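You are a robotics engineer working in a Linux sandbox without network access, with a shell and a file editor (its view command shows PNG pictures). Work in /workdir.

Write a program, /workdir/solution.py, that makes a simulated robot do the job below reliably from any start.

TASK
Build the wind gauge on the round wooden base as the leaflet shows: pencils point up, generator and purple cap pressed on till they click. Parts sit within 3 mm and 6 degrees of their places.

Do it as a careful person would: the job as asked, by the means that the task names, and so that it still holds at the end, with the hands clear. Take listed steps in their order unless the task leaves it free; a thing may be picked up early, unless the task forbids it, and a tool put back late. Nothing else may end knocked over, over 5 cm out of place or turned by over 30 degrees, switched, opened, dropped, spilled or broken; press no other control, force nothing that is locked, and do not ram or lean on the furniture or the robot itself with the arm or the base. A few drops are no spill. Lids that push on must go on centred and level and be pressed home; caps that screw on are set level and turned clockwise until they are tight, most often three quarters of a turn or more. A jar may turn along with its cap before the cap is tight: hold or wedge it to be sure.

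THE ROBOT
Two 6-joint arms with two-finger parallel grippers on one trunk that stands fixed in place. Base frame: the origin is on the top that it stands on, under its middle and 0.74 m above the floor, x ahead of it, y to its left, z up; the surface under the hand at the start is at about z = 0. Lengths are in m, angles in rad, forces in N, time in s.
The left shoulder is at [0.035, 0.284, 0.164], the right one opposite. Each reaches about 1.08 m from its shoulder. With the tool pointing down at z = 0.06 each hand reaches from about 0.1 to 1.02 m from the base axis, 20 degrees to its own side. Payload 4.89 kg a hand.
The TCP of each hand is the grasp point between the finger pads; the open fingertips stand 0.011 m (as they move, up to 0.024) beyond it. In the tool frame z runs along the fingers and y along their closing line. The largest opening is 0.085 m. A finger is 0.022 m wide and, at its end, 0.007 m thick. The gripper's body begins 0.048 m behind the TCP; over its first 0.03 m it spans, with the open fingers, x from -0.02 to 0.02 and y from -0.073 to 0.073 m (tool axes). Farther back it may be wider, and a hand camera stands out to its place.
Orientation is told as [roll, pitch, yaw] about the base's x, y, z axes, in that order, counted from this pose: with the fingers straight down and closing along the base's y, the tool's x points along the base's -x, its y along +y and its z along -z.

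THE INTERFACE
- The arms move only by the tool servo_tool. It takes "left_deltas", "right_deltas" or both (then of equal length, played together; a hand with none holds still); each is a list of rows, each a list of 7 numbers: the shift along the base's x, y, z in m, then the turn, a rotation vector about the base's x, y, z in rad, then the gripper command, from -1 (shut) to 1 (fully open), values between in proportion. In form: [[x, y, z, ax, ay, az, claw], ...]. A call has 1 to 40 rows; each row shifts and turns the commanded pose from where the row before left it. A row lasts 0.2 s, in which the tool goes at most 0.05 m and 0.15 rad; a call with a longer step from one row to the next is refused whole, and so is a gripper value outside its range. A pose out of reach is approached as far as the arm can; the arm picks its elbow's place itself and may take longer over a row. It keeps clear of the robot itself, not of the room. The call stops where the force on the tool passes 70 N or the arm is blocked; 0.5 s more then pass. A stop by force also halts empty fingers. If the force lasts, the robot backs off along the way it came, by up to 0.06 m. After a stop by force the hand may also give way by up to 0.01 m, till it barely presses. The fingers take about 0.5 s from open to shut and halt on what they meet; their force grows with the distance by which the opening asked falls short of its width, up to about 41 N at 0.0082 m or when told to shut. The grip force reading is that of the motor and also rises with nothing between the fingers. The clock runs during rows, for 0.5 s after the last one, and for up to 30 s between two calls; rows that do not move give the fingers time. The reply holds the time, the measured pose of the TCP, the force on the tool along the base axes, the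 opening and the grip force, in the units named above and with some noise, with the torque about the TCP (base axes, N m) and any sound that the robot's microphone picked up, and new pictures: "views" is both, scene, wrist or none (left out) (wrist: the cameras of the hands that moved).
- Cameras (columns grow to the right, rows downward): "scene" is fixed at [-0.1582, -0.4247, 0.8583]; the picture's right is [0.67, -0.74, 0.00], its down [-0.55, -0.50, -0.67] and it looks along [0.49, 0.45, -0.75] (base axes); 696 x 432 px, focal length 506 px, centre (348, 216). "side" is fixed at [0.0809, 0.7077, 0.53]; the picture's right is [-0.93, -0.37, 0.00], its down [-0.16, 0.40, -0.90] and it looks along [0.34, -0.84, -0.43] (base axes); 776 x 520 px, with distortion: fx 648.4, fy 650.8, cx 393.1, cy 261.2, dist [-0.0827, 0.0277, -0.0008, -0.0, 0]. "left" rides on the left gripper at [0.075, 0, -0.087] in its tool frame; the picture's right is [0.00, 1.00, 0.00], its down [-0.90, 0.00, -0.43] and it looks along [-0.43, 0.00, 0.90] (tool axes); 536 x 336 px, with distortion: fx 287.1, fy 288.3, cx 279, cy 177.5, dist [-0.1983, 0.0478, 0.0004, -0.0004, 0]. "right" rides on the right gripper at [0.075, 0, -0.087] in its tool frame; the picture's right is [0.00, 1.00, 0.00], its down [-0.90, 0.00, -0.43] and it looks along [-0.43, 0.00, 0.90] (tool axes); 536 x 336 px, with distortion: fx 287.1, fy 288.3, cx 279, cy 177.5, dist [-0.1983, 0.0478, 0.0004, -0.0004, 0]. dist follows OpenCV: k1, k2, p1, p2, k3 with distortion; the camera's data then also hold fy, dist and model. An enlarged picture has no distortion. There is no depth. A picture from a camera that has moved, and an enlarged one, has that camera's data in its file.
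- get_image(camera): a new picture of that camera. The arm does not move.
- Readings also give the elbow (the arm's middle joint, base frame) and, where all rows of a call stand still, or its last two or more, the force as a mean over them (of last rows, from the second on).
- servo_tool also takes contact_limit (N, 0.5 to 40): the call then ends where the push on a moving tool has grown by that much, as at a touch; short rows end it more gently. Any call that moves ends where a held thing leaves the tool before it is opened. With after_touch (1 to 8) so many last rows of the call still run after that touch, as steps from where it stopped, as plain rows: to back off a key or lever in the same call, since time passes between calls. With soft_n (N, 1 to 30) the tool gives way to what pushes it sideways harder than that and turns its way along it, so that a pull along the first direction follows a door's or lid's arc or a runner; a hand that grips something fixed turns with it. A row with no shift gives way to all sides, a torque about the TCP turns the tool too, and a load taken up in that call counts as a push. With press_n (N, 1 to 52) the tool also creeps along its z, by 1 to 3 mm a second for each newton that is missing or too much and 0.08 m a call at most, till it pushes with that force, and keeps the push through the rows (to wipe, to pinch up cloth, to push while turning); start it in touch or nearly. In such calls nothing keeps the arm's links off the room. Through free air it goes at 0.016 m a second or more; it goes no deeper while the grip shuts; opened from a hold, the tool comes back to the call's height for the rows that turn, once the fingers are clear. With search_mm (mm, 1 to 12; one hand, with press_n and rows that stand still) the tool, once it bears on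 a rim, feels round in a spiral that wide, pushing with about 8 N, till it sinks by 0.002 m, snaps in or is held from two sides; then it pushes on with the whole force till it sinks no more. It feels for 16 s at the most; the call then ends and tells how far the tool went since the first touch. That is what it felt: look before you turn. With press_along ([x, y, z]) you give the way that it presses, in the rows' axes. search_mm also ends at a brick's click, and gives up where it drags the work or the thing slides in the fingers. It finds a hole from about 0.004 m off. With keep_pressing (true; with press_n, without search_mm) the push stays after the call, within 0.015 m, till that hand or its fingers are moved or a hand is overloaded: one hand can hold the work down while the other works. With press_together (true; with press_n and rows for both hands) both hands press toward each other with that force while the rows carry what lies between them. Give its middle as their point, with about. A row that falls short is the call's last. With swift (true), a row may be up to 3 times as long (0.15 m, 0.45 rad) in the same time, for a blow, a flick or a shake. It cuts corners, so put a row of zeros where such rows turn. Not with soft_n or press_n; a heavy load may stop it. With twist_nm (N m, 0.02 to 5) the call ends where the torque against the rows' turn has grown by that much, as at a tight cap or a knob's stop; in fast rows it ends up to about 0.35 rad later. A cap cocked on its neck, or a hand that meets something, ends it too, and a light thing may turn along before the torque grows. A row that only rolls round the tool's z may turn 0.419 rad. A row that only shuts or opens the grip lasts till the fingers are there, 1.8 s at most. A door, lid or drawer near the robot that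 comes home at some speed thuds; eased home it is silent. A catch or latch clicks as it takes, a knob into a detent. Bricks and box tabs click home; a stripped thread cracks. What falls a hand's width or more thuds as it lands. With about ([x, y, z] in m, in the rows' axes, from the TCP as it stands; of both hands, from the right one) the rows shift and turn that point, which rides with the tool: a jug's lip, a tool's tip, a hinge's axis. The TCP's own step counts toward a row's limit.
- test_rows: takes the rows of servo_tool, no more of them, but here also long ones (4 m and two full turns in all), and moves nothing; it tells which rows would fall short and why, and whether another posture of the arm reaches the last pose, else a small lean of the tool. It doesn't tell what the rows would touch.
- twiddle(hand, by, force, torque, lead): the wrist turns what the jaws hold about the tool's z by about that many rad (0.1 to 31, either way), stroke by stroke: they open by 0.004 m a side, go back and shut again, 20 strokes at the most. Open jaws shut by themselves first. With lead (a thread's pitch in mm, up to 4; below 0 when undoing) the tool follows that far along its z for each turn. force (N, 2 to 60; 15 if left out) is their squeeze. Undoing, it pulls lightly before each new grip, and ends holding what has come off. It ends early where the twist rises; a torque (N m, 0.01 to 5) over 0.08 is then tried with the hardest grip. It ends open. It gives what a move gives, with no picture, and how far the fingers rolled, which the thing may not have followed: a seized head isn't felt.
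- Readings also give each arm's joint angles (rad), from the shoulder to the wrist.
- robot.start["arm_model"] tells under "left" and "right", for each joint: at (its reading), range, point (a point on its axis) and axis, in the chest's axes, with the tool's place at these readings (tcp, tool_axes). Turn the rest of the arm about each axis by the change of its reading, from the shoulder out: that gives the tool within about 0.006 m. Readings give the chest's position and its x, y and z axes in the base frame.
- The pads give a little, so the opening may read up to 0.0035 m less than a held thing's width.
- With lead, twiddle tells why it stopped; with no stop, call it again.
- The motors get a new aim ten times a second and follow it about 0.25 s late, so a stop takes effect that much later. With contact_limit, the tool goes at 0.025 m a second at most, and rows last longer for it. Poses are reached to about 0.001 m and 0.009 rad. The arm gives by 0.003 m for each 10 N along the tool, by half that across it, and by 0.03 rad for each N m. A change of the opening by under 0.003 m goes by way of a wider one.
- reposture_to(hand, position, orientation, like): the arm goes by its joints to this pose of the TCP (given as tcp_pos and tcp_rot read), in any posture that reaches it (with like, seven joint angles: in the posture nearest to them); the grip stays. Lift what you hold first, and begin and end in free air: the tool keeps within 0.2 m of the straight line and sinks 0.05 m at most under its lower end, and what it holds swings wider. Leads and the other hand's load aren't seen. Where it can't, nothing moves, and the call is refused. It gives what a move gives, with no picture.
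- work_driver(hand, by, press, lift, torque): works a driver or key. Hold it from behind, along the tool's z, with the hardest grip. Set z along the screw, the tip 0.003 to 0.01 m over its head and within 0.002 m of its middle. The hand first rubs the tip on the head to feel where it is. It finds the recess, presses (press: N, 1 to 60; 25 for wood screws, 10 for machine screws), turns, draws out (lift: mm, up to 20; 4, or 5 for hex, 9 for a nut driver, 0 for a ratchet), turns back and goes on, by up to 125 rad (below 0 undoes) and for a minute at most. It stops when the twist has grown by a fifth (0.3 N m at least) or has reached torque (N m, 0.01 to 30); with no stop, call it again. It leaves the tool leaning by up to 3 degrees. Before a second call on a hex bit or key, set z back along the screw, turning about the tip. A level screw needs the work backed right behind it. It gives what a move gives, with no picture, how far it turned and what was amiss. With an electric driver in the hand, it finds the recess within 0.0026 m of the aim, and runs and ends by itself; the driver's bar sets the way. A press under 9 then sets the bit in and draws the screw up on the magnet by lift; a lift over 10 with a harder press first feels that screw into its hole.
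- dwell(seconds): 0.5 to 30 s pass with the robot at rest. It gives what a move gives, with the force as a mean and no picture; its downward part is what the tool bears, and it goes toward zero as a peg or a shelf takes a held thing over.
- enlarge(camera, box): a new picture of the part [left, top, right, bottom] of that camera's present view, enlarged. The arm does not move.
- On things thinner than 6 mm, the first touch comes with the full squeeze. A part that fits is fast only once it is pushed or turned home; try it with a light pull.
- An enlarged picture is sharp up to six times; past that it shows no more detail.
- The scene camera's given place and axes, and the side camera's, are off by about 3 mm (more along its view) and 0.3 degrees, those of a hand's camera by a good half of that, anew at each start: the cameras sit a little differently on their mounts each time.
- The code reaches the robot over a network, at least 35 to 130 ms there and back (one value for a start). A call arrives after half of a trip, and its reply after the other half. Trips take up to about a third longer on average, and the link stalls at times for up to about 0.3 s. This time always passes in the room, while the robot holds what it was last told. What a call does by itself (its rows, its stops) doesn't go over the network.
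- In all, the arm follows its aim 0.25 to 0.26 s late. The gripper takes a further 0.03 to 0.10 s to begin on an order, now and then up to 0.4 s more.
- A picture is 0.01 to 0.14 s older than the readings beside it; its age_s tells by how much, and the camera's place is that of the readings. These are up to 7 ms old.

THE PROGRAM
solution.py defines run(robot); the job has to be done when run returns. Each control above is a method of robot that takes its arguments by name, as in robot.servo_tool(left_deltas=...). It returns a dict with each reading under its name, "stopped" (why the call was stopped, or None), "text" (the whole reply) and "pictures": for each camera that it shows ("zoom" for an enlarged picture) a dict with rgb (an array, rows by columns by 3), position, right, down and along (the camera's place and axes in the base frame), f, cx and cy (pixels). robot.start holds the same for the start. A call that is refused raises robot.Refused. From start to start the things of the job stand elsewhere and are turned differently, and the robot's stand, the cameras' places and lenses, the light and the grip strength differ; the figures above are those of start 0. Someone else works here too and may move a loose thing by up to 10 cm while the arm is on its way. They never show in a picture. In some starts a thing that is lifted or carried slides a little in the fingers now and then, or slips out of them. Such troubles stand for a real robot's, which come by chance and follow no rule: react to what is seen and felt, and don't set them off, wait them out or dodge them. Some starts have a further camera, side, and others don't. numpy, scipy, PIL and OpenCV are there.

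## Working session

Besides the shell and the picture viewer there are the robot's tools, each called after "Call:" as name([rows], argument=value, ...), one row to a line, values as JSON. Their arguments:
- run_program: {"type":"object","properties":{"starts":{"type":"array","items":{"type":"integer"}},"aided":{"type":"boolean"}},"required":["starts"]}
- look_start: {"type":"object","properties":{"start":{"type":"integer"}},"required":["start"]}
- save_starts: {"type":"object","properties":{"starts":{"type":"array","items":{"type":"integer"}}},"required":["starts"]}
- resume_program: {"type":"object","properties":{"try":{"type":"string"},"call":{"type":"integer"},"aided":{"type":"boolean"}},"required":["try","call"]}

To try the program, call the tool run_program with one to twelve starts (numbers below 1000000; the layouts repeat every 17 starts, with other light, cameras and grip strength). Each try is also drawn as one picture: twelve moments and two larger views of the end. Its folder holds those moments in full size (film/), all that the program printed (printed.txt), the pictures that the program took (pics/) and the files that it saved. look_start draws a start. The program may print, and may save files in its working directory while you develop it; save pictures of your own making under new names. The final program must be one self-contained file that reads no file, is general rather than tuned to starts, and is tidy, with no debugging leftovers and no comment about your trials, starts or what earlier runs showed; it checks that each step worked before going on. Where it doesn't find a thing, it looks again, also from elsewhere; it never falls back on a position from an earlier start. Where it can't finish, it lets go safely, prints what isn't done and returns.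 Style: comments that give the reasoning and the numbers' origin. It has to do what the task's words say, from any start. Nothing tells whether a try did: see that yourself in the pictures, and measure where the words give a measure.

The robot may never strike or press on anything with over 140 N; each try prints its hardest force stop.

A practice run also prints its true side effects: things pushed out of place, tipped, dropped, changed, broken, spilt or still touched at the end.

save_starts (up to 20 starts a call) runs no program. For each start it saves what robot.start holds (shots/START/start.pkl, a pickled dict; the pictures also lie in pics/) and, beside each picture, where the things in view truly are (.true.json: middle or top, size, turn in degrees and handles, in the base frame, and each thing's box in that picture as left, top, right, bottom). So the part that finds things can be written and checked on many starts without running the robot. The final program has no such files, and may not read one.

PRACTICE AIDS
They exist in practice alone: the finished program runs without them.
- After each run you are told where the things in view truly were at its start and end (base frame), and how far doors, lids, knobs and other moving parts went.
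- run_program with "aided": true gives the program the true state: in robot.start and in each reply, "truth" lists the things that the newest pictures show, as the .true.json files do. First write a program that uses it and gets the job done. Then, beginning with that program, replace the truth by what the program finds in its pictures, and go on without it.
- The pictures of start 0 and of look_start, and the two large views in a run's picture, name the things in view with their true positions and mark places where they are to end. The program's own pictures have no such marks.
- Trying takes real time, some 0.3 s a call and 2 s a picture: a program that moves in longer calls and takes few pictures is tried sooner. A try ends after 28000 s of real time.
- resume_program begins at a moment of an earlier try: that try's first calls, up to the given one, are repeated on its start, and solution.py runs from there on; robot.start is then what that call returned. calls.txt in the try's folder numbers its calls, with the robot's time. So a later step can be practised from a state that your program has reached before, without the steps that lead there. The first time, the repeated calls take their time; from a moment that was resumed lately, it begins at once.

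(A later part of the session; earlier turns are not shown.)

Call:
run_program(starts=[85,86,87,89,91,93,94,95,96,98,100,101], aided=true)

```text
start 85: the program ran to its end; ended at 1545 s after 771 calls; force stops 0; side effects: none; picture: runs/032_start85/film.png
truly, at the start (base frame, m): half pencil middle [0.27, 0.07, 0.056], turned -90.0 degrees; spacer sleeve middle [0.205, 0.123, 0.032], turned 16.0 degrees; half pencil middle [0.325, 0.07, 0.056], turned -70.0 degrees; spacer sleeve middle [0.408, 0.084, 0.032], turned -20.0 degrees; half pencil middle [0.38, 0.07, 0.056], turned -50.0 degrees; spacer sleeve middle [0.427, -0.027, 0.032], turned -112.0 degrees; tower deck middle [0.206, -0.015, 0.022], turned 102.0 degrees; rotor hub middle [0.442, -0.253, 0.021], turned 98.0 degrees; wind scoop middle [0.241, -0.291, 0.019], turned -40.0 degrees; wind scoop middle [0.213, -0.121, 0.016], turned 4.0 degrees; wind scoop middle [0.152, -0.294, 0.007], turned 1.0 degrees; wind scoop middle [0.458, -0.156, 0.019], turned 87.0 degrees; locking disc middle [0.12, -0.213, 0.004], turned -59.0 degrees; small generator middle [0.301, -0.173, 0.043], turned -163.0 degrees; spindle cap middle [0.314, -0.27, 0.02], turned 68.0 degrees; wind gauge leaflet middle [0.605, -0.09, 0.133], turned -92.0 degrees
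truly, at the end (base frame, m): half pencil middle [0.318, -0.076, 0.068], turned -115.0 degrees; spacer sleeve middle [0.318, -0.076, 0.064], turned -12.0 degrees; half pencil middle [0.318, -0.013, 0.068], turned -68.0 degrees; spacer sleeve middle [0.318, -0.013, 0.064], turned -24.0 degrees; half pencil middle [0.373, -0.045, 0.068], turned -53.0 degrees; spacer sleeve middle [0.373, -0.045, 0.064], turned -131.0 degrees; tower deck middle [0.332, -0.053, 0.094], turned 150.0 degrees; rotor hub middle [0.336, -0.045, 0.128], turned 90.0 degrees; wind scoop middle [0.331, -0.089, 0.128], turned -90.0 degrees; wind scoop middle [0.38, -0.05, 0.128], turned 0.0 degrees; wind scoop middle [0.293, -0.04, 0.128], turned 180.0 degrees; wind scoop middle [0.341, -0.002, 0.128], turned 90.0 degrees; locking disc middle [0.337, -0.045, 0.141], turned 32.0 degrees; small generator middle [0.336, -0.045, 0.123], turned 171.0 degrees; spindle cap middle [0.336, -0.045, 0.153], turned 42.0 degrees; safety goggles middle [0.61, 0.575, 0.037], turned -70.0 degrees
done 15

start 86: the program ran to its end; ended at 2040 s after 1007 calls; force stops 0; side effects: none; picture: runs/032_start86/film.png
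truly, at the start (base frame, m): half pencil middle [0.27, 0.32, 0.056], turned -90.0 degrees; spacer sleeve middle [0.215, 0.077, 0.032], turned -85.0 degrees; half pencil middle [0.325, 0.32, 0.056], turned -70.0 degrees; spacer sleeve middle [0.229, 0.362, 0.032], turned 175.0 degrees; half pencil middle [0.38, 0.32, 0.056], turned -50.0 degrees; spacer sleeve middle [0.157, 0.315, 0.02], turned 13.0 degrees; tower deck middle [0.334, 0.463, 0.022], turned -90.0 degrees; rotor hub middle [0.164, 0.081, 0.009], turned -95.0 degrees; wind scoop middle [0.436, -0.01, 0.019], turned 151.0 degrees; wind scoop middle [0.447, 0.078, 0.02], turned 99.0 degrees; wind scoop middle [0.169, -0.069, 0.007], turned 75.0 degrees; wind scoop middle [0.351, -0.03, 0.023], turned -85.0 degrees; locking disc middle [0.228, -0.044, 0.016], turned 21.0 degrees; small generator middle [0.438, -0.072, 0.043], turned 69.0 degrees; spindle cap middle [0.173, 0.207, 0.008], turned 157.0 degrees; wind gauge leaflet middle [0.612, 0.198, 0.133], turned -89.0 degrees
truly, at the end (base frame, m): half pencil middle [0.318, 0.175, 0.068], turned -90.0 degrees; spacer sleeve middle [0.372, 0.205, 0.064], turned -112.0 degrees; half pencil middle [0.318, 0.237, 0.068], turned -89.0 degrees; spacer sleeve middle [0.318, 0.237, 0.064], turned 149.0 degrees; half pencil middle [0.372, 0.205, 0.068], turned -46.0 degrees; spacer sleeve middle [0.318, 0.175, 0.064], turned -66.0 degrees; tower deck middle [0.346, 0.206, 0.094], turned -90.0 degrees; rotor hub middle [0.337, 0.206, 0.128], turned -2.0 degrees; wind scoop middle [0.33, 0.162, 0.128], turned -92.0 degrees; wind scoop middle [0.38, 0.199, 0.128], turned -2.0 degrees; wind scoop middle [0.343, 0.249, 0.128], turned 88.0 degrees; wind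 scoop middle [0.293, 0.212, 0.128], turned 178.0 degrees; locking disc middle [0.337, 0.206, 0.141], turned 81.0 degrees; small generator middle [0.337, 0.206, 0.123], turned 101.0 degrees; spindle cap middle [0.337, 0.206, 0.153], turned -167.0 degrees; tower base middle [0.336, 0.206, 0.028], turned -90.0 degrees
scoop 3: scoop slipped out of right hand
scoop 4: scoop had to be moved to get a grip on it
scoop 4: scoop had to be moved to get a grip on it
cap: cap has been moved
cap: cap is not where it was seen
done 15

start 87: the program ran to its end; ended at 1611 s after 774 calls; force stops 0; side effects: none; picture: runs/032_start87/film.png
truly, at the start (base frame, m): half pencil middle [0.27, 0.27, 0.056], turned -90.0 degrees; spacer sleeve middle [0.422, 0.341, 0.032], turned -92.0 degrees; half pencil middle [0.325, 0.27, 0.056], turned -70.0 degrees; spacer sleeve middle [0.231, 0.137, 0.032], turned 128.0 degrees; half pencil middle [0.38, 0.27, 0.056], turned -50.0 degrees; spacer sleeve middle [0.295, 0.436, 0.032], turned -9.0 degrees; tower deck middle [0.154, 0.281, 0.014], turned 134.0 degrees; rotor hub middle [0.47, -0.117, 0.021], turned -157.0 degrees; wind scoop middle [0.412, 0.076, 0.019], turned 154.0 degrees; wind scoop middle [0.19, 0.038, 0.015], turned -9.0 degrees; wind scoop middle [0.181, -0.056, 0.011], turned 141.0 degrees; wind scoop middle [0.273, -0.054, 0.019], turned 141.0 degrees; locking disc middle [0.157, -0.187, 0.004], turned -139.0 degrees; small generator middle [0.174, 0.145, 0.031], turned -168.0 degrees; spindle cap middle [0.437, 0.016, 0.02], turned 145.0 degrees; tower base middle [0.335, 0.155, 0.028], turned -90.0 degrees
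truly, at the end (base frame, m): half pencil middle [0.318, 0.125, 0.068], turned -106.0 degrees; spacer sleeve middle [0.319, 0.187, 0.064], turned -95.0 degrees; half pencil middle [0.319, 0.187, 0.068], turned -86.0 degrees; spacer sleeve middle [0.373, 0.156, 0.064], turned 111.0 degrees; half pencil middle [0.373, 0.156, 0.068], turned -37.0 degrees; spacer sleeve middle [0.318, 0.125, 0.064], turned -16.0 degrees; tower deck middle [0.332, 0.164, 0.094], turned 29.0 degrees; rotor hub middle [0.337, 0.156, 0.128], turned -179.0 degrees; wind scoop middle [0.333, 0.113, 0.128], turned -89.0 degrees; wind scoop middle [0.381, 0.152, 0.128], turned 1.0 degrees; wind scoop middle [0.293, 0.161, 0.128], turned -179.0 degrees; wind scoop middle [0.341, 0.2, 0.128], turned 91.0 degrees; locking disc middle [0.337, 0.157, 0.141], turned -59.0 degrees; small generator middle [0.337, 0.157, 0.123], turned -133.0 degrees; spindle cap middle [0.337, 0.157, 0.153], turned 173.0 degrees; orange t-shirt middle [0.359, -0.441, 0.039], its own corners (two of the hem, then the upper outer ends) [[0.419, -0.417, 0.005], [0.368, -0.464, 0.005], [0.251, -0.431, 0.005], [0.334, -0.402, 0.005]], the middle of its top edge [0.343, -0.419, 0.08], 17% lying open
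done 15

start 89: the program ran to its end; ended at 1683 s after 794 calls; force stops 0; side effects: none; picture: runs/032_start89/film.png
truly, at the start (base frame, m): half pencil middle [0.27, 0.07, 0.056], turned -90.0 degrees; spacer sleeve middle [0.197, 0.115, 0.032], turned 10.0 degrees; half pencil middle [0.325, 0.07, 0.056], turned -70.0 degrees; spacer sleeve middle [0.439, -0.101, 0.032], turned -134.0 degrees; half pencil middle [0.38, 0.07, 0.056], turned -50.0 degrees; spacer sleeve middle [0.391, 0.307, 0.007], turned -178.0 degrees; tower deck middle [0.16, 0.014, 0.015], turned 24.0 degrees; rotor hub middle [0.185, -0.198, 0.016], turned -162.0 degrees; wind scoop middle [0.156, -0.112, 0.007], turned 30.0 degrees; wind scoop middle [0.452, 0.101, 0.019], turned 117.0 degrees; wind scoop middle [0.402, -0.213, 0.019], turned -174.0 degrees; wind scoop middle [0.17, -0.266, 0.007], turned -97.0 degrees; locking disc middle [0.295, -0.138, 0.016], turned -83.0 degrees; small generator middle [0.46, -0.3, 0.043], turned 56.0 degrees; spindle cap middle [0.235, -0.296, 0.02], turned -119.0 degrees; wind gauge leaflet middle [0.599, -0.041, 0.133], turned -94.0 degrees
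truly, at the end (base frame, m): half pencil middle [0.318, -0.076, 0.068], turned -123.0 degrees; spacer sleeve middle [0.318, -0.013, 0.064], turned -5.0 degrees; half pencil middle [0.318, -0.013, 0.068], turned -64.0 degrees; spacer sleeve middle [0.373, -0.045, 0.064], turned -144.0 degrees; half pencil middle [0.372, -0.045, 0.068], turned -59.0 degrees; spacer sleeve middle [0.318, -0.076, 0.064], turned -127.0 degrees; tower deck middle [0.345, -0.044, 0.094], turned -91.0 degrees; rotor hub middle [0.336, -0.044, 0.128], turned 173.0 degrees; wind scoop middle [0.326, -0.087, 0.128], turned -97.0 degrees; wind scoop middle [0.346, -0.002, 0.128], turned 83.0 degrees; wind scoop middle [0.379, -0.055, 0.128], turned -7.0 degrees; wind scoop middle [0.294, -0.034, 0.128], turned 173.0 degrees; locking disc middle [0.336, -0.044, 0.141], turned -53.0 degrees; small generator middle [0.336, -0.044, 0.123], turned 107.0 degrees; spindle cap middle [0.336, -0.044, 0.153], turned -100.0 degrees; safety goggles middle [0.61, 0.575, 0.037], turned -70.0 degrees
scoop 4: fingers did not close on scoop as planned
done 15

start 91: the program ran to its end; ended at 1861 s after 877 calls; force stops 0; side effects: none; picture: runs/032_start91/film.png
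truly, at the start (base frame, m): half pencil middle [0.27, 0.27, 0.056], turned -90.0 degrees; spacer sleeve middle [0.459, 0.197, 0.032], turned 14.0 degrees; half pencil middle [0.325, 0.27, 0.056], turned -70.0 degrees; spacer sleeve middle [0.219, 0.321, 0.032], turned -117.0 degrees; half pencil middle [0.38, 0.27, 0.056], turned -50.0 degrees; spacer sleeve middle [0.174, 0.303, 0.02], turned -66.0 degrees; tower deck middle [0.334, 0.413, 0.022], turned -90.0 degrees; rotor hub middle [0.239, 0.121, 0.021], turned 77.0 degrees; wind scoop middle [0.438, 0.054, 0.019], turned 129.0 degrees; wind scoop middle [0.332, 0.028, 0.022], turned 165.0 degrees; wind scoop middle [0.284, -0.078, 0.019], turned 139.0 degrees; wind scoop middle [0.474, -0.114, 0.012], turned -37.0 degrees; locking disc middle [0.186, 0.031, 0.012], turned 26.0 degrees; small generator middle [0.233, 0.188, 0.043], turned -48.0 degrees; spindle cap middle [0.177, -0.02, 0.008], turned 14.0 degrees; wind gauge leaflet middle [0.609, 0.182, 0.133], turned -94.0 degrees
truly, at the end (base frame, m): half pencil middle [0.318, 0.125, 0.068], turned -107.0 degrees; spacer sleeve middle [0.372, 0.156, 0.064], turned 20.0 degrees; half pencil middle [0.318, 0.188, 0.068], turned -106.0 degrees; spacer sleeve middle [0.318, 0.188, 0.064], turned -3.0 degrees; half pencil middle [0.372, 0.156, 0.068], turned -45.0 degrees; spacer sleeve middle [0.318, 0.125, 0.064], turned 125.0 degrees; tower deck middle [0.345, 0.157, 0.094], turned -90.0 degrees; rotor hub middle [0.337, 0.157, 0.128], turned 90.0 degrees; wind scoop middle [0.332, 0.114, 0.128], turned -90.0 degrees; wind scoop middle [0.293, 0.162, 0.128], turned 180.0 degrees; wind scoop middle [0.38, 0.153, 0.128], turned 0.0 degrees; wind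 scoop middle [0.341, 0.201, 0.128], turned 90.0 degrees; locking disc middle [0.336, 0.157, 0.141], turned 155.0 degrees; small generator middle [0.336, 0.157, 0.123], turned -53.0 degrees; spindle cap middle [0.336, 0.157, 0.153], turned -98.0 degrees; orange t-shirt middle [0.359, -0.441, 0.039], its own corners (two of the hem, then the upper outer ends) [[0.419, -0.417, 0.005], [0.368, -0.464, 0.005], [0.251, -0.431, 0.005], [0.334, -0.402, 0.005]], the middle of its top edge [0.343, -0.419, 0.08], 17% lying open
scoop 4: scoop had to be moved to get a grip on it
done 15

start 93: the program ran to its end; ended at 1824 s after 870 calls; force stops 0; side effects: none; picture: runs/032_start93/film.png
truly, at the start (base frame, m): half pencil middle [0.27, 0.27, 0.056], turned -90.0 degrees; spacer sleeve middle [0.23, 0.08, 0.032], turned -115.0 degrees; half pencil middle [0.325, 0.27, 0.056], turned -70.0 degrees; spacer sleeve middle [0.41, 0.294, 0.032], turned 136.0 degrees; half pencil middle [0.38, 0.27, 0.056], turned -50.0 degrees; spacer sleeve middle [0.379, 0.024, 0.032], turned -126.0 degrees; tower deck middle [0.334, 0.413, 0.022], turned -90.0 degrees; rotor hub middle [0.269, -0.134, 0.021], turned -101.0 degrees; wind scoop middle [0.297, 0.0, 0.019], turned 92.0 degrees; wind scoop middle [0.369, -0.02, 0.033], turned -1.0 degrees; wind scoop middle [0.419, -0.077, 0.019], turned -37.0 degrees; wind scoop middle [0.169, -0.088, 0.007], turned -121.0 degrees; locking disc middle [0.238, 0.166, 0.016], turned 10.0 degrees; small generator middle [0.177, 0.048, 0.031], turned -36.0 degrees; spindle cap middle [0.18, 0.0, 0.008], turned 90.0 degrees; pink wiping cloth middle [0.276, 0.658, 0.026], its own corners [[0.311, 0.57, 0.014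], [0.299, 0.641, 0.005], [0.241, 0.781, 0.046], [0.314, 0.599, 0.037]], 24% lying open
truly, at the end (base frame, m): half pencil middle [0.317, 0.125, 0.068], turned -118.0 degrees; spacer sleeve middle [0.317, 0.187, 0.064], turned -118.0 degrees; half pencil middle [0.317, 0.187, 0.068], turned -61.0 degrees; spacer sleeve middle [0.318, 0.124, 0.064], turned 133.0 degrees; half pencil middle [0.372, 0.156, 0.068], turned -68.0 degrees; spacer sleeve middle [0.372, 0.156, 0.064], turned -50.0 degrees; tower deck middle [0.345, 0.156, 0.094], turned -90.0 degrees; rotor hub middle [0.336, 0.156, 0.128], turned -90.0 degrees; wind scoop middle [0.331, 0.112, 0.128], turned -90.0 degrees; wind scoop middle [0.379, 0.151, 0.128], turned 0.0 degrees; wind scoop middle [0.341, 0.2, 0.128], turned 90.0 degrees; wind scoop middle [0.292, 0.161, 0.128], turned 180.0 degrees; locking disc middle [0.336, 0.156, 0.141], turned -131.0 degrees; small generator middle [0.336, 0.156, 0.123], turned -30.0 degrees; spindle cap middle [0.336, 0.156, 0.153], turned -143.0 degrees; orange t-shirt middle [0.359, -0.441, 0.039], its own corners (two of the hem, then the upper outer ends) [[0.419, -0.417, 0.005], [0.368, -0.464, 0.005], [0.251, -0.431, 0.005], [0.334, -0.402, 0.005]], the middle of its top edge [0.343, -0.419, 0.08], 17% lying open
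pencil 3: pencil slipped out of right hand
scoop 1: scoop slipped out of right hand
scoop 3: scoop slipped out of right hand
done 15

start 94: the program ran to its end; ended at 1592 s after 786 calls; force stops 0; side effects: none; picture: runs/032_start94/film.png
truly, at the start (base frame, m): half pencil middle [0.27, 0.32, 0.056], turned -90.0 degrees; spacer sleeve middle [0.348, 0.357, 0.032], turned 72.0 degrees; half pencil middle [0.325, 0.32, 0.056], turned -70.0 degrees; spacer sleeve middle [0.28, 0.289, 0.032], turned 150.0 degrees; half pencil middle [0.38, 0.32, 0.056], turned -50.0 degrees; spacer sleeve middle [0.429, 0.246, 0.032], turned -40.0 degrees; tower deck middle [0.2, 0.313, 0.022], turned -5.0 degrees; rotor hub middle [0.232, 0.176, 0.021], turned -178.0 degrees; wind scoop middle [0.428, 0.068, 0.019], turned -83.0 degrees; wind scoop middle [0.174, 0.05, 0.011], turned -168.0 degrees; wind scoop middle [0.182, 0.142, 0.007], turned 97.0 degrees; wind scoop middle [0.448, -0.032, 0.019], turned 105.0 degrees; locking disc middle [0.299, -0.019, 0.016], turned -113.0 degrees; small generator middle [0.444, 0.191, 0.043], turned -26.0 degrees; spindle cap middle [0.237, 0.094, 0.02], turned -27.0 degrees; blue wiping cloth middle [0.295, 0.85, 0.023], its own corners [[0.339, 0.833, 0.005], [0.283, 0.759, 0.006], [0.28, 0.888, 0.035], [0.353, 0.936, 0.017]], 24% lying open
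truly, at the end (base frame, m): half pencil middle [0.318, 0.174, 0.068], turned -90.0 degrees; spacer sleeve middle [0.318, 0.174, 0.064], turned 70.0 degrees; half pencil middle [0.317, 0.237, 0.068], turned -106.0 degrees; spacer sleeve middle [0.317, 0.237, 0.064], turned 145.0 degrees; half pencil middle [0.372, 0.206, 0.068], turned -63.0 degrees; spacer sleeve middle [0.372, 0.206, 0.064], turned -69.0 degrees; tower deck middle [0.332, 0.213, 0.094], turned 31.0 degrees; rotor hub middle [0.336, 0.206, 0.128], turned 180.0 degrees; wind scoop middle [0.331, 0.162, 0.128], turned -90.0 degrees; wind scoop middle [0.341, 0.249, 0.128], turned 90.0 degrees; wind scoop middle [0.38, 0.201, 0.128], turned 0.0 degrees; wind scoop middle [0.293, 0.211, 0.128], turned 180.0 degrees; locking disc middle [0.336, 0.206, 0.141], turned -50.0 degrees; small generator middle [0.336, 0.206, 0.123], turned -18.0 degrees; spindle cap middle [0.336, 0.206, 0.153], turned -18.0 degrees; tower base middle [0.335, 0.205, 0.028], turned -90.0 degrees
pencil 2: pencil is caught
done 15

start 95: the program ran to its end; ended at 1846 s after 857 calls; force stops 0; side effects: none; picture: runs/032_start95/film.png
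truly, at the start (base frame, m): half pencil middle [0.27, 0.32, 0.056], turned -90.0 degrees; spacer sleeve middle [0.187, 0.373, 0.02], turned -122.0 degrees; half pencil middle [0.325, 0.32, 0.056], turned -70.0 degrees; spacer sleeve middle [0.164, 0.291, 0.007], turned -88.0 degrees; half pencil middle [0.38, 0.32, 0.056], turned -50.0 degrees; spacer sleeve middle [0.217, 0.226, 0.032], turned -159.0 degrees; tower deck middle [0.334, 0.463, 0.022], turned -90.0 degrees; rotor hub middle [0.272, -0.04, 0.021], turned 104.0 degrees; wind scoop middle [0.368, -0.006, 0.019], turned -14.0 degrees; wind scoop middle [0.152, -0.108, 0.011], turned -144.0 degrees; wind scoop middle [0.134, 0.011, 0.007], turned -106.0 degrees; wind scoop middle [0.231, 0.156, 0.019], turned 57.0 degrees; locking disc middle [0.44, 0.064, 0.016], turned -164.0 degrees; small generator middle [0.16, 0.11, 0.031], turned -159.0 degrees; spindle cap middle [0.313, 0.05, 0.02], turned 161.0 degrees; wind gauge leaflet middle [0.604, 0.14, 0.133], turned -95.0 degrees
truly, at the end (base frame, m): half pencil middle [0.318, 0.175, 0.068], turned -87.0 degrees; spacer sleeve middle [0.318, 0.175, 0.064], turned 175.0 degrees; half pencil middle [0.317, 0.237, 0.068], turned -84.0 degrees; spacer sleeve middle [0.317, 0.237, 0.064], turned -50.0 degrees; half pencil middle [0.372, 0.207, 0.068], turned -35.0 degrees; spacer sleeve middle [0.372, 0.207, 0.064], turned -172.0 degrees; tower deck middle [0.345, 0.207, 0.094], turned -89.0 degrees; rotor hub middle [0.336, 0.207, 0.128], turned 180.0 degrees; wind scoop middle [0.331, 0.163, 0.128], turned -90.0 degrees; wind scoop middle [0.293, 0.212, 0.128], turned 180.0 degrees; wind scoop middle [0.341, 0.25, 0.128], turned 90.0 degrees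; wind scoop middle [0.38, 0.202, 0.128], turned 0.0 degrees; locking disc middle [0.336, 0.207, 0.141], turned -140.0 degrees; small generator middle [0.336, 0.207, 0.123], turned -157.0 degrees; spindle cap middle [0.336, 0.207, 0.153], turned -135.0 degrees; tower base middle [0.336, 0.206, 0.028], turned -89.0 degrees
hub: hub has been moved
hub: hub is not where it was seen
scoop 4: there is no clear way for left hand
scoop 4: there is no clear way for left hand
scoop 4: scoop had to be moved to get a grip on it
scoop 4: scoop is not where it was seen
done 15

start 96: the program ran to its end; ended at 1574 s after 759 calls; force stops 0; side effects: none; picture: runs/032_start96/film.png
truly, at the start (base frame, m): half pencil middle [0.22, 0.32, 0.056], turned -90.0 degrees; spacer sleeve middle [0.284, 0.367, 0.032], turned -78.0 degrees; half pencil middle [0.275, 0.32, 0.056], turned -70.0 degrees; spacer sleeve middle [0.348, 0.37, 0.032], turned 70.0 degrees; half pencil middle [0.33, 0.32, 0.056], turned -50.0 degrees; spacer sleeve middle [0.215, 0.116, 0.032], turned 165.0 degrees; tower deck middle [0.284, 0.463, 0.022], turned -90.0 degrees; rotor hub middle [0.158, 0.33, 0.021], turned -82.0 degrees; wind scoop middle [0.165, 0.07, 0.019], turned 88.0 degrees; wind scoop middle [0.121, -0.002, 0.011], turned 180.0 degrees; wind scoop middle [0.365, -0.005, 0.019], turned 62.0 degrees; wind scoop middle [0.223, 0.009, 0.019], turned 7.0 degrees; locking disc middle [0.162, -0.08, 0.016], turned 102.0 degrees; small generator middle [0.171, 0.22, 0.043], turned 52.0 degrees; spindle cap middle [0.237, -0.038, 0.02], turned 80.0 degrees; calculator middle [0.57, -0.425, 0.01], turned -102.0 degrees
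truly, at the end (base frame, m): half pencil middle [0.269, 0.174, 0.068], turned -150.0 degrees; spacer sleeve middle [0.268, 0.236, 0.064], turned -91.0 degrees; half pencil middle [0.268, 0.236, 0.068], turned -72.0 degrees; spacer sleeve middle [0.269, 0.174, 0.064], turned 128.0 degrees; half pencil middle [0.323, 0.206, 0.068], turned -47.0 degrees; spacer sleeve middle [0.323, 0.206, 0.064], turned 166.0 degrees; tower deck middle [0.296, 0.206, 0.094], turned -89.0 degrees; rotor hub middle [0.287, 0.205, 0.128], turned -89.0 degrees; wind scoop middle [0.284, 0.162, 0.128], turned -89.0 degrees; wind scoop middle [0.244, 0.209, 0.128], turned -179.0 degrees; wind scoop middle [0.291, 0.249, 0.128], turned 91.0 degrees; wind scoop middle [0.331, 0.201, 0.128], turned 1.0 degrees; locking disc middle [0.287, 0.206, 0.141], turned 147.0 degrees; small generator middle [0.287, 0.205, 0.123], turned 37.0 degrees; spindle cap middle [0.287, 0.205, 0.153], turned 89.0 degrees; tower base middle [0.286, 0.205, 0.028], turned -90.0 degrees
scoop 1: scoop does not show in its place
done 15

start 98: the program ran to its end; ended at 1845 s after 900 calls; force stops 0; side effects: none; picture: runs/032_start98/film.png
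truly, at the start (base frame, m): half pencil middle [0.27, 0.27, 0.056], turned -90.0 degrees; spacer sleeve middle [0.369, 0.312, 0.032], turned -52.0 degrees; half pencil middle [0.325, 0.27, 0.056], turned -70.0 degrees; spacer sleeve middle [0.21, 0.319, 0.032], turned -89.0 degrees; half pencil middle [0.38, 0.27, 0.056], turned -50.0 degrees; spacer sleeve middle [0.429, 0.348, 0.032], turned -173.0 degrees; tower deck middle [0.334, 0.413, 0.022], turned -90.0 degrees; rotor hub middle [0.275, 0.034, 0.021], turned -75.0 degrees; wind scoop middle [0.413, 0.276, 0.019], turned -90.0 degrees; wind scoop middle [0.173, 0.111, 0.007], turned -99.0 degrees; wind scoop middle [0.239, -0.223, 0.009], turned 71.0 degrees; wind scoop middle [0.422, -0.022, 0.019], turned -110.0 degrees; locking disc middle [0.186, 0.008, 0.011], turned -111.0 degrees; small generator middle [0.441, -0.117, 0.043], turned 136.0 degrees; spindle cap middle [0.428, 0.111, 0.02], turned 62.0 degrees; wind gauge leaflet middle [0.599, 0.134, 0.133], turned -95.0 degrees
truly, at the end (base frame, m): half pencil middle [0.318, 0.124, 0.068], turned -97.0 degrees; spacer sleeve middle [0.372, 0.156, 0.064], turned -69.0 degrees; half pencil middle [0.318, 0.187, 0.068], turned -91.0 degrees; half pencil middle [0.372, 0.156, 0.068], turned -45.0 degrees; spacer sleeve middle [0.318, 0.124, 0.064], turned 140.0 degrees; tower deck middle [0.346, 0.156, 0.094], turned -90.0 degrees; rotor hub middle [0.337, 0.156, 0.128], turned 3.0 degrees; wind scoop middle [0.334, 0.112, 0.128], turned -87.0 degrees; wind scoop middle [0.381, 0.153, 0.128], turned 3.0 degrees; wind scoop middle [0.293, 0.158, 0.128], turned -177.0 degrees; wind scoop middle [0.34, 0.199, 0.128], turned 93.0 degrees; locking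 disc middle [0.337, 0.155, 0.141], turned 40.0 degrees; small generator middle [0.337, 0.156, 0.123], turned 151.0 degrees; spindle cap middle [0.337, 0.156, 0.153], turned -92.0 degrees; orange t-shirt middle [0.359, -0.441, 0.039], its own corners (two of the hem, then the upper outer ends) [[0.419, -0.417, 0.005], [0.368, -0.464, 0.005], [0.251, -0.431, 0.005], [0.334, -0.402, 0.005]], the middle of its top edge [0.343, -0.419, 0.08], 17% lying open; shirt tub middle [0.34, -0.455, 0.035], turned 0.0 degrees
hub: hub has been moved
hub: hub is not where it was seen
scoop 4: scoop does not go in
done 15

start 100: the program ran to its end; ended at 1558 s after 759 calls; force stops 0; side effects: none; picture: runs/032_start100/film.png
truly, at the start (base frame, m): half pencil middle [0.27, 0.07, 0.056], turned -90.0 degrees; spacer sleeve middle [0.424, 0.131, 0.032], turned -138.0 degrees; half pencil middle [0.325, 0.07, 0.056], turned -70.0 degrees; spacer sleeve middle [0.227, 0.09, 0.032], turned 81.0 degrees; half pencil middle [0.38, 0.07, 0.056], turned -50.0 degrees; spacer sleeve middle [0.428, -0.111, 0.032], turned -13.0 degrees; tower deck middle [0.334, 0.213, 0.022], turned -90.0 degrees; rotor hub middle [0.185, -0.377, 0.017], turned -17.0 degrees; wind scoop middle [0.401, -0.196, 0.019], turned -22.0 degrees; wind scoop middle [0.183, -0.234, 0.008], turned -93.0 degrees; wind scoop middle [0.273, -0.274, 0.019], turned -101.0 degrees; wind scoop middle [0.506, -0.331, 0.007], turned 60.0 degrees; locking disc middle [0.21, -0.072, 0.016], turned -63.0 degrees; small generator middle [0.439, 0.078, 0.043], turned -44.0 degrees; spindle cap middle [0.416, -0.233, 0.02], turned -19.0 degrees; safety goggles middle [0.61, 0.575, 0.037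], turned -70.0 degrees
truly, at the end (base frame, m): half pencil middle [0.318, -0.076, 0.068], turned -107.0 degrees; spacer sleeve middle [0.318, -0.076, 0.064], turned -157.0 degrees; half pencil middle [0.318, -0.013, 0.068], turned -70.0 degrees; spacer sleeve middle [0.318, -0.014, 0.064], turned 67.0 degrees; half pencil middle [0.372, -0.045, 0.068], turned -54.0 degrees; spacer sleeve middle [0.373, -0.044, 0.064], turned -7.0 degrees; tower deck middle [0.345, -0.044, 0.094], turned -90.0 degrees; rotor hub middle [0.336, -0.044, 0.128], turned 1.0 degrees; wind scoop middle [0.332, -0.088, 0.128], turned -89.0 degrees; wind scoop middle [0.34, 0.0, 0.128], turned 91.0 degrees; wind scoop middle [0.38, -0.048, 0.128], turned 1.0 degrees; wind scoop middle [0.292, -0.04, 0.128], turned -179.0 degrees; locking disc middle [0.336, -0.044, 0.141], turned -21.0 degrees; small generator middle [0.336, -0.044, 0.123], turned -38.0 degrees; spindle cap middle [0.336, -0.044, 0.153], turned -1.0 degrees; safety goggles middle [0.61, 0.575, 0.037], turned -70.0 degrees
done 15

start 101: the program ran to its end; ended at 1473 s after 738 calls; force stops 0; side effects: none; picture: runs/032_start101/film.png
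truly, at the start (base frame, m): half pencil middle [0.27, 0.17, 0.056], turned -90.0 degrees; spacer sleeve middle [0.293, 0.141, 0.032], turned 21.0 degrees; half pencil middle [0.325, 0.17, 0.056], turned -70.0 degrees; spacer sleeve middle [0.24, 0.001, 0.032], turned 138.0 degrees; half pencil middle [0.38, 0.17, 0.056], turned -50.0 degrees; spacer sleeve middle [0.434, -0.111, 0.032], turned 101.0 degrees; tower deck middle [0.187, 0.219, 0.02], turned -178.0 degrees; rotor hub middle [0.179, -0.001, 0.015], turned 6.0 degrees; wind scoop middle [0.407, -0.069, 0.019], turned -29.0 degrees; wind scoop middle [0.281, -0.138, 0.019], turned -36.0 degrees; wind scoop middle [0.44, -0.193, 0.019], turned 95.0 degrees; wind scoop middle [0.173, -0.082, 0.007], turned 62.0 degrees; locking disc middle [0.231, -0.182, 0.016], turned -135.0 degrees; small generator middle [0.14, -0.13, 0.012], turned 93.0 degrees; spindle cap middle [0.302, -0.233, 0.02], turned 161.0 degrees; wind gauge leaflet middle [0.617, 0.006, 0.133], turned -91.0 degrees
truly, at the end (base frame, m): half pencil middle [0.319, 0.024, 0.068], turned -103.0 degrees; spacer sleeve middle [0.374, 0.056, 0.064], turned -11.0 degrees; half pencil middle [0.319, 0.086, 0.068], turned -80.0 degrees; spacer sleeve middle [0.319, 0.087, 0.064], turned 131.0 degrees; half pencil middle [0.373, 0.055, 0.068], turned -45.0 degrees; spacer sleeve middle [0.319, 0.024, 0.064], turned 108.0 degrees; tower deck middle [0.333, 0.047, 0.094], turned 150.0 degrees; rotor hub middle [0.337, 0.055, 0.128], turned -89.0 degrees; wind scoop middle [0.333, 0.011, 0.128], turned -89.0 degrees; wind scoop middle [0.381, 0.051, 0.128], turned 1.0 degrees; wind scoop middle [0.294, 0.059, 0.128], turned -179.0 degrees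; wind scoop middle [0.341, 0.098, 0.128], turned 91.0 degrees; locking disc middle [0.337, 0.055, 0.141], turned -122.0 degrees; small generator middle [0.337, 0.055, 0.123], turned 57.0 degrees; spindle cap middle [0.337, 0.055, 0.153], turned 158.0 degrees; calculator middle [0.62, -0.575, 0.01], turned -102.0 degrees
done 15
```

```bash
cd /workdir; ls runs | grep 032; diff -r src /tmp/src_bak9 && echo same; for d in runs/032_*; do echo "$d $(tail -1 $d/log.txt) $(grep -c Traceback $d/log.txt)"; done; grep -h "CHECK" runs/032_start98/log.txt
```

```text
032_start100
032_start101
032_start85
032_start86
032_start87
032_start89
032_start91
032_start93
032_start94
032_start95
032_start96
032_start98
same
runs/032_start100 end call 759 pics 213 real 2286 in calls 1666 0
runs/032_start101 end call 738 pics 210 real 2211 in calls 1600 0
runs/032_start85 end call 771 pics 216 real 2339 in calls 1714 0
runs/032_start86 end call 1007 pics 325 real 2963 in calls 2095 0
runs/032_start87 end call 774 pics 214 real 2346 in calls 1699 0
runs/032_start89 end call 794 pics 221 real 2489 in calls 1796 0
runs/032_start91 end call 877 pics 275 real 2820 in calls 1988 0
runs/032_start93 end call 870 pics 245 real 2721 in calls 1978 0
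runs/032_start94 end call 786 pics 227 real 2373 in calls 1707 0
runs/032_start95 end call 857 pics 255 real 2760 in calls 1991 0
runs/032_start96 end call 759 pics 219 real 2409 in calls 1736 0
runs/032_start98 end call 900 pics 241 real 2804 in calls 2145 0
  CHECK pencil 1 [ 0.32  0.41 -0.01  0.31 -0.35 -0.  ]
  CHECK pencil 2 [-0.26  0.4   0.07  0.15  0.03  0.  ]
  CHECK pencil 3 [ 0.35  0.09 -0.3  -0.19  0.12 -0.  ]
  CHECK sleeve 1 [-0.4   0.11 -0.21 -0.36  0.21 -0.  ]
  CHECK sleeve 2 [ 0.36  0.32 -0.15  0.14 -0.04 -0.  ]
  CHECK sleeve 3 [ 0.8  -0.19  0.51 -0.67 -1.5  -0.01]
  CHECK deck [-0.58  0.29  0.13  0.05  0.35 -1.06]
  CHECK generator [0.   0.02 0.21 0.05 0.03 0.  ]
  CHECK hub [-0.25  0.04 -0.12  0.03 -0.35 -0.23]
  CHECK scoop 1 [-0.07 -0.19  0.08  2.56 -0.81 -0.17]
  CHECK scoop 2 [ 0.32 -0.21  0.23 -0.29  2.49 -0.69]
  CHECK scoop 3 [-0.17  0.1   0.28 -3.06 -0.41  0.28]
  CHECK scoop 4 [-0.11  0.16  0.23 -1.48 -3.4  -0.72]
  CHECK disc [ 0.03  0.06  0.26 -0.64  0.04 -0.  ]
  CHECK cap [-0.02 -0.09  0.97  0.64 -0.98  0.  ]
```

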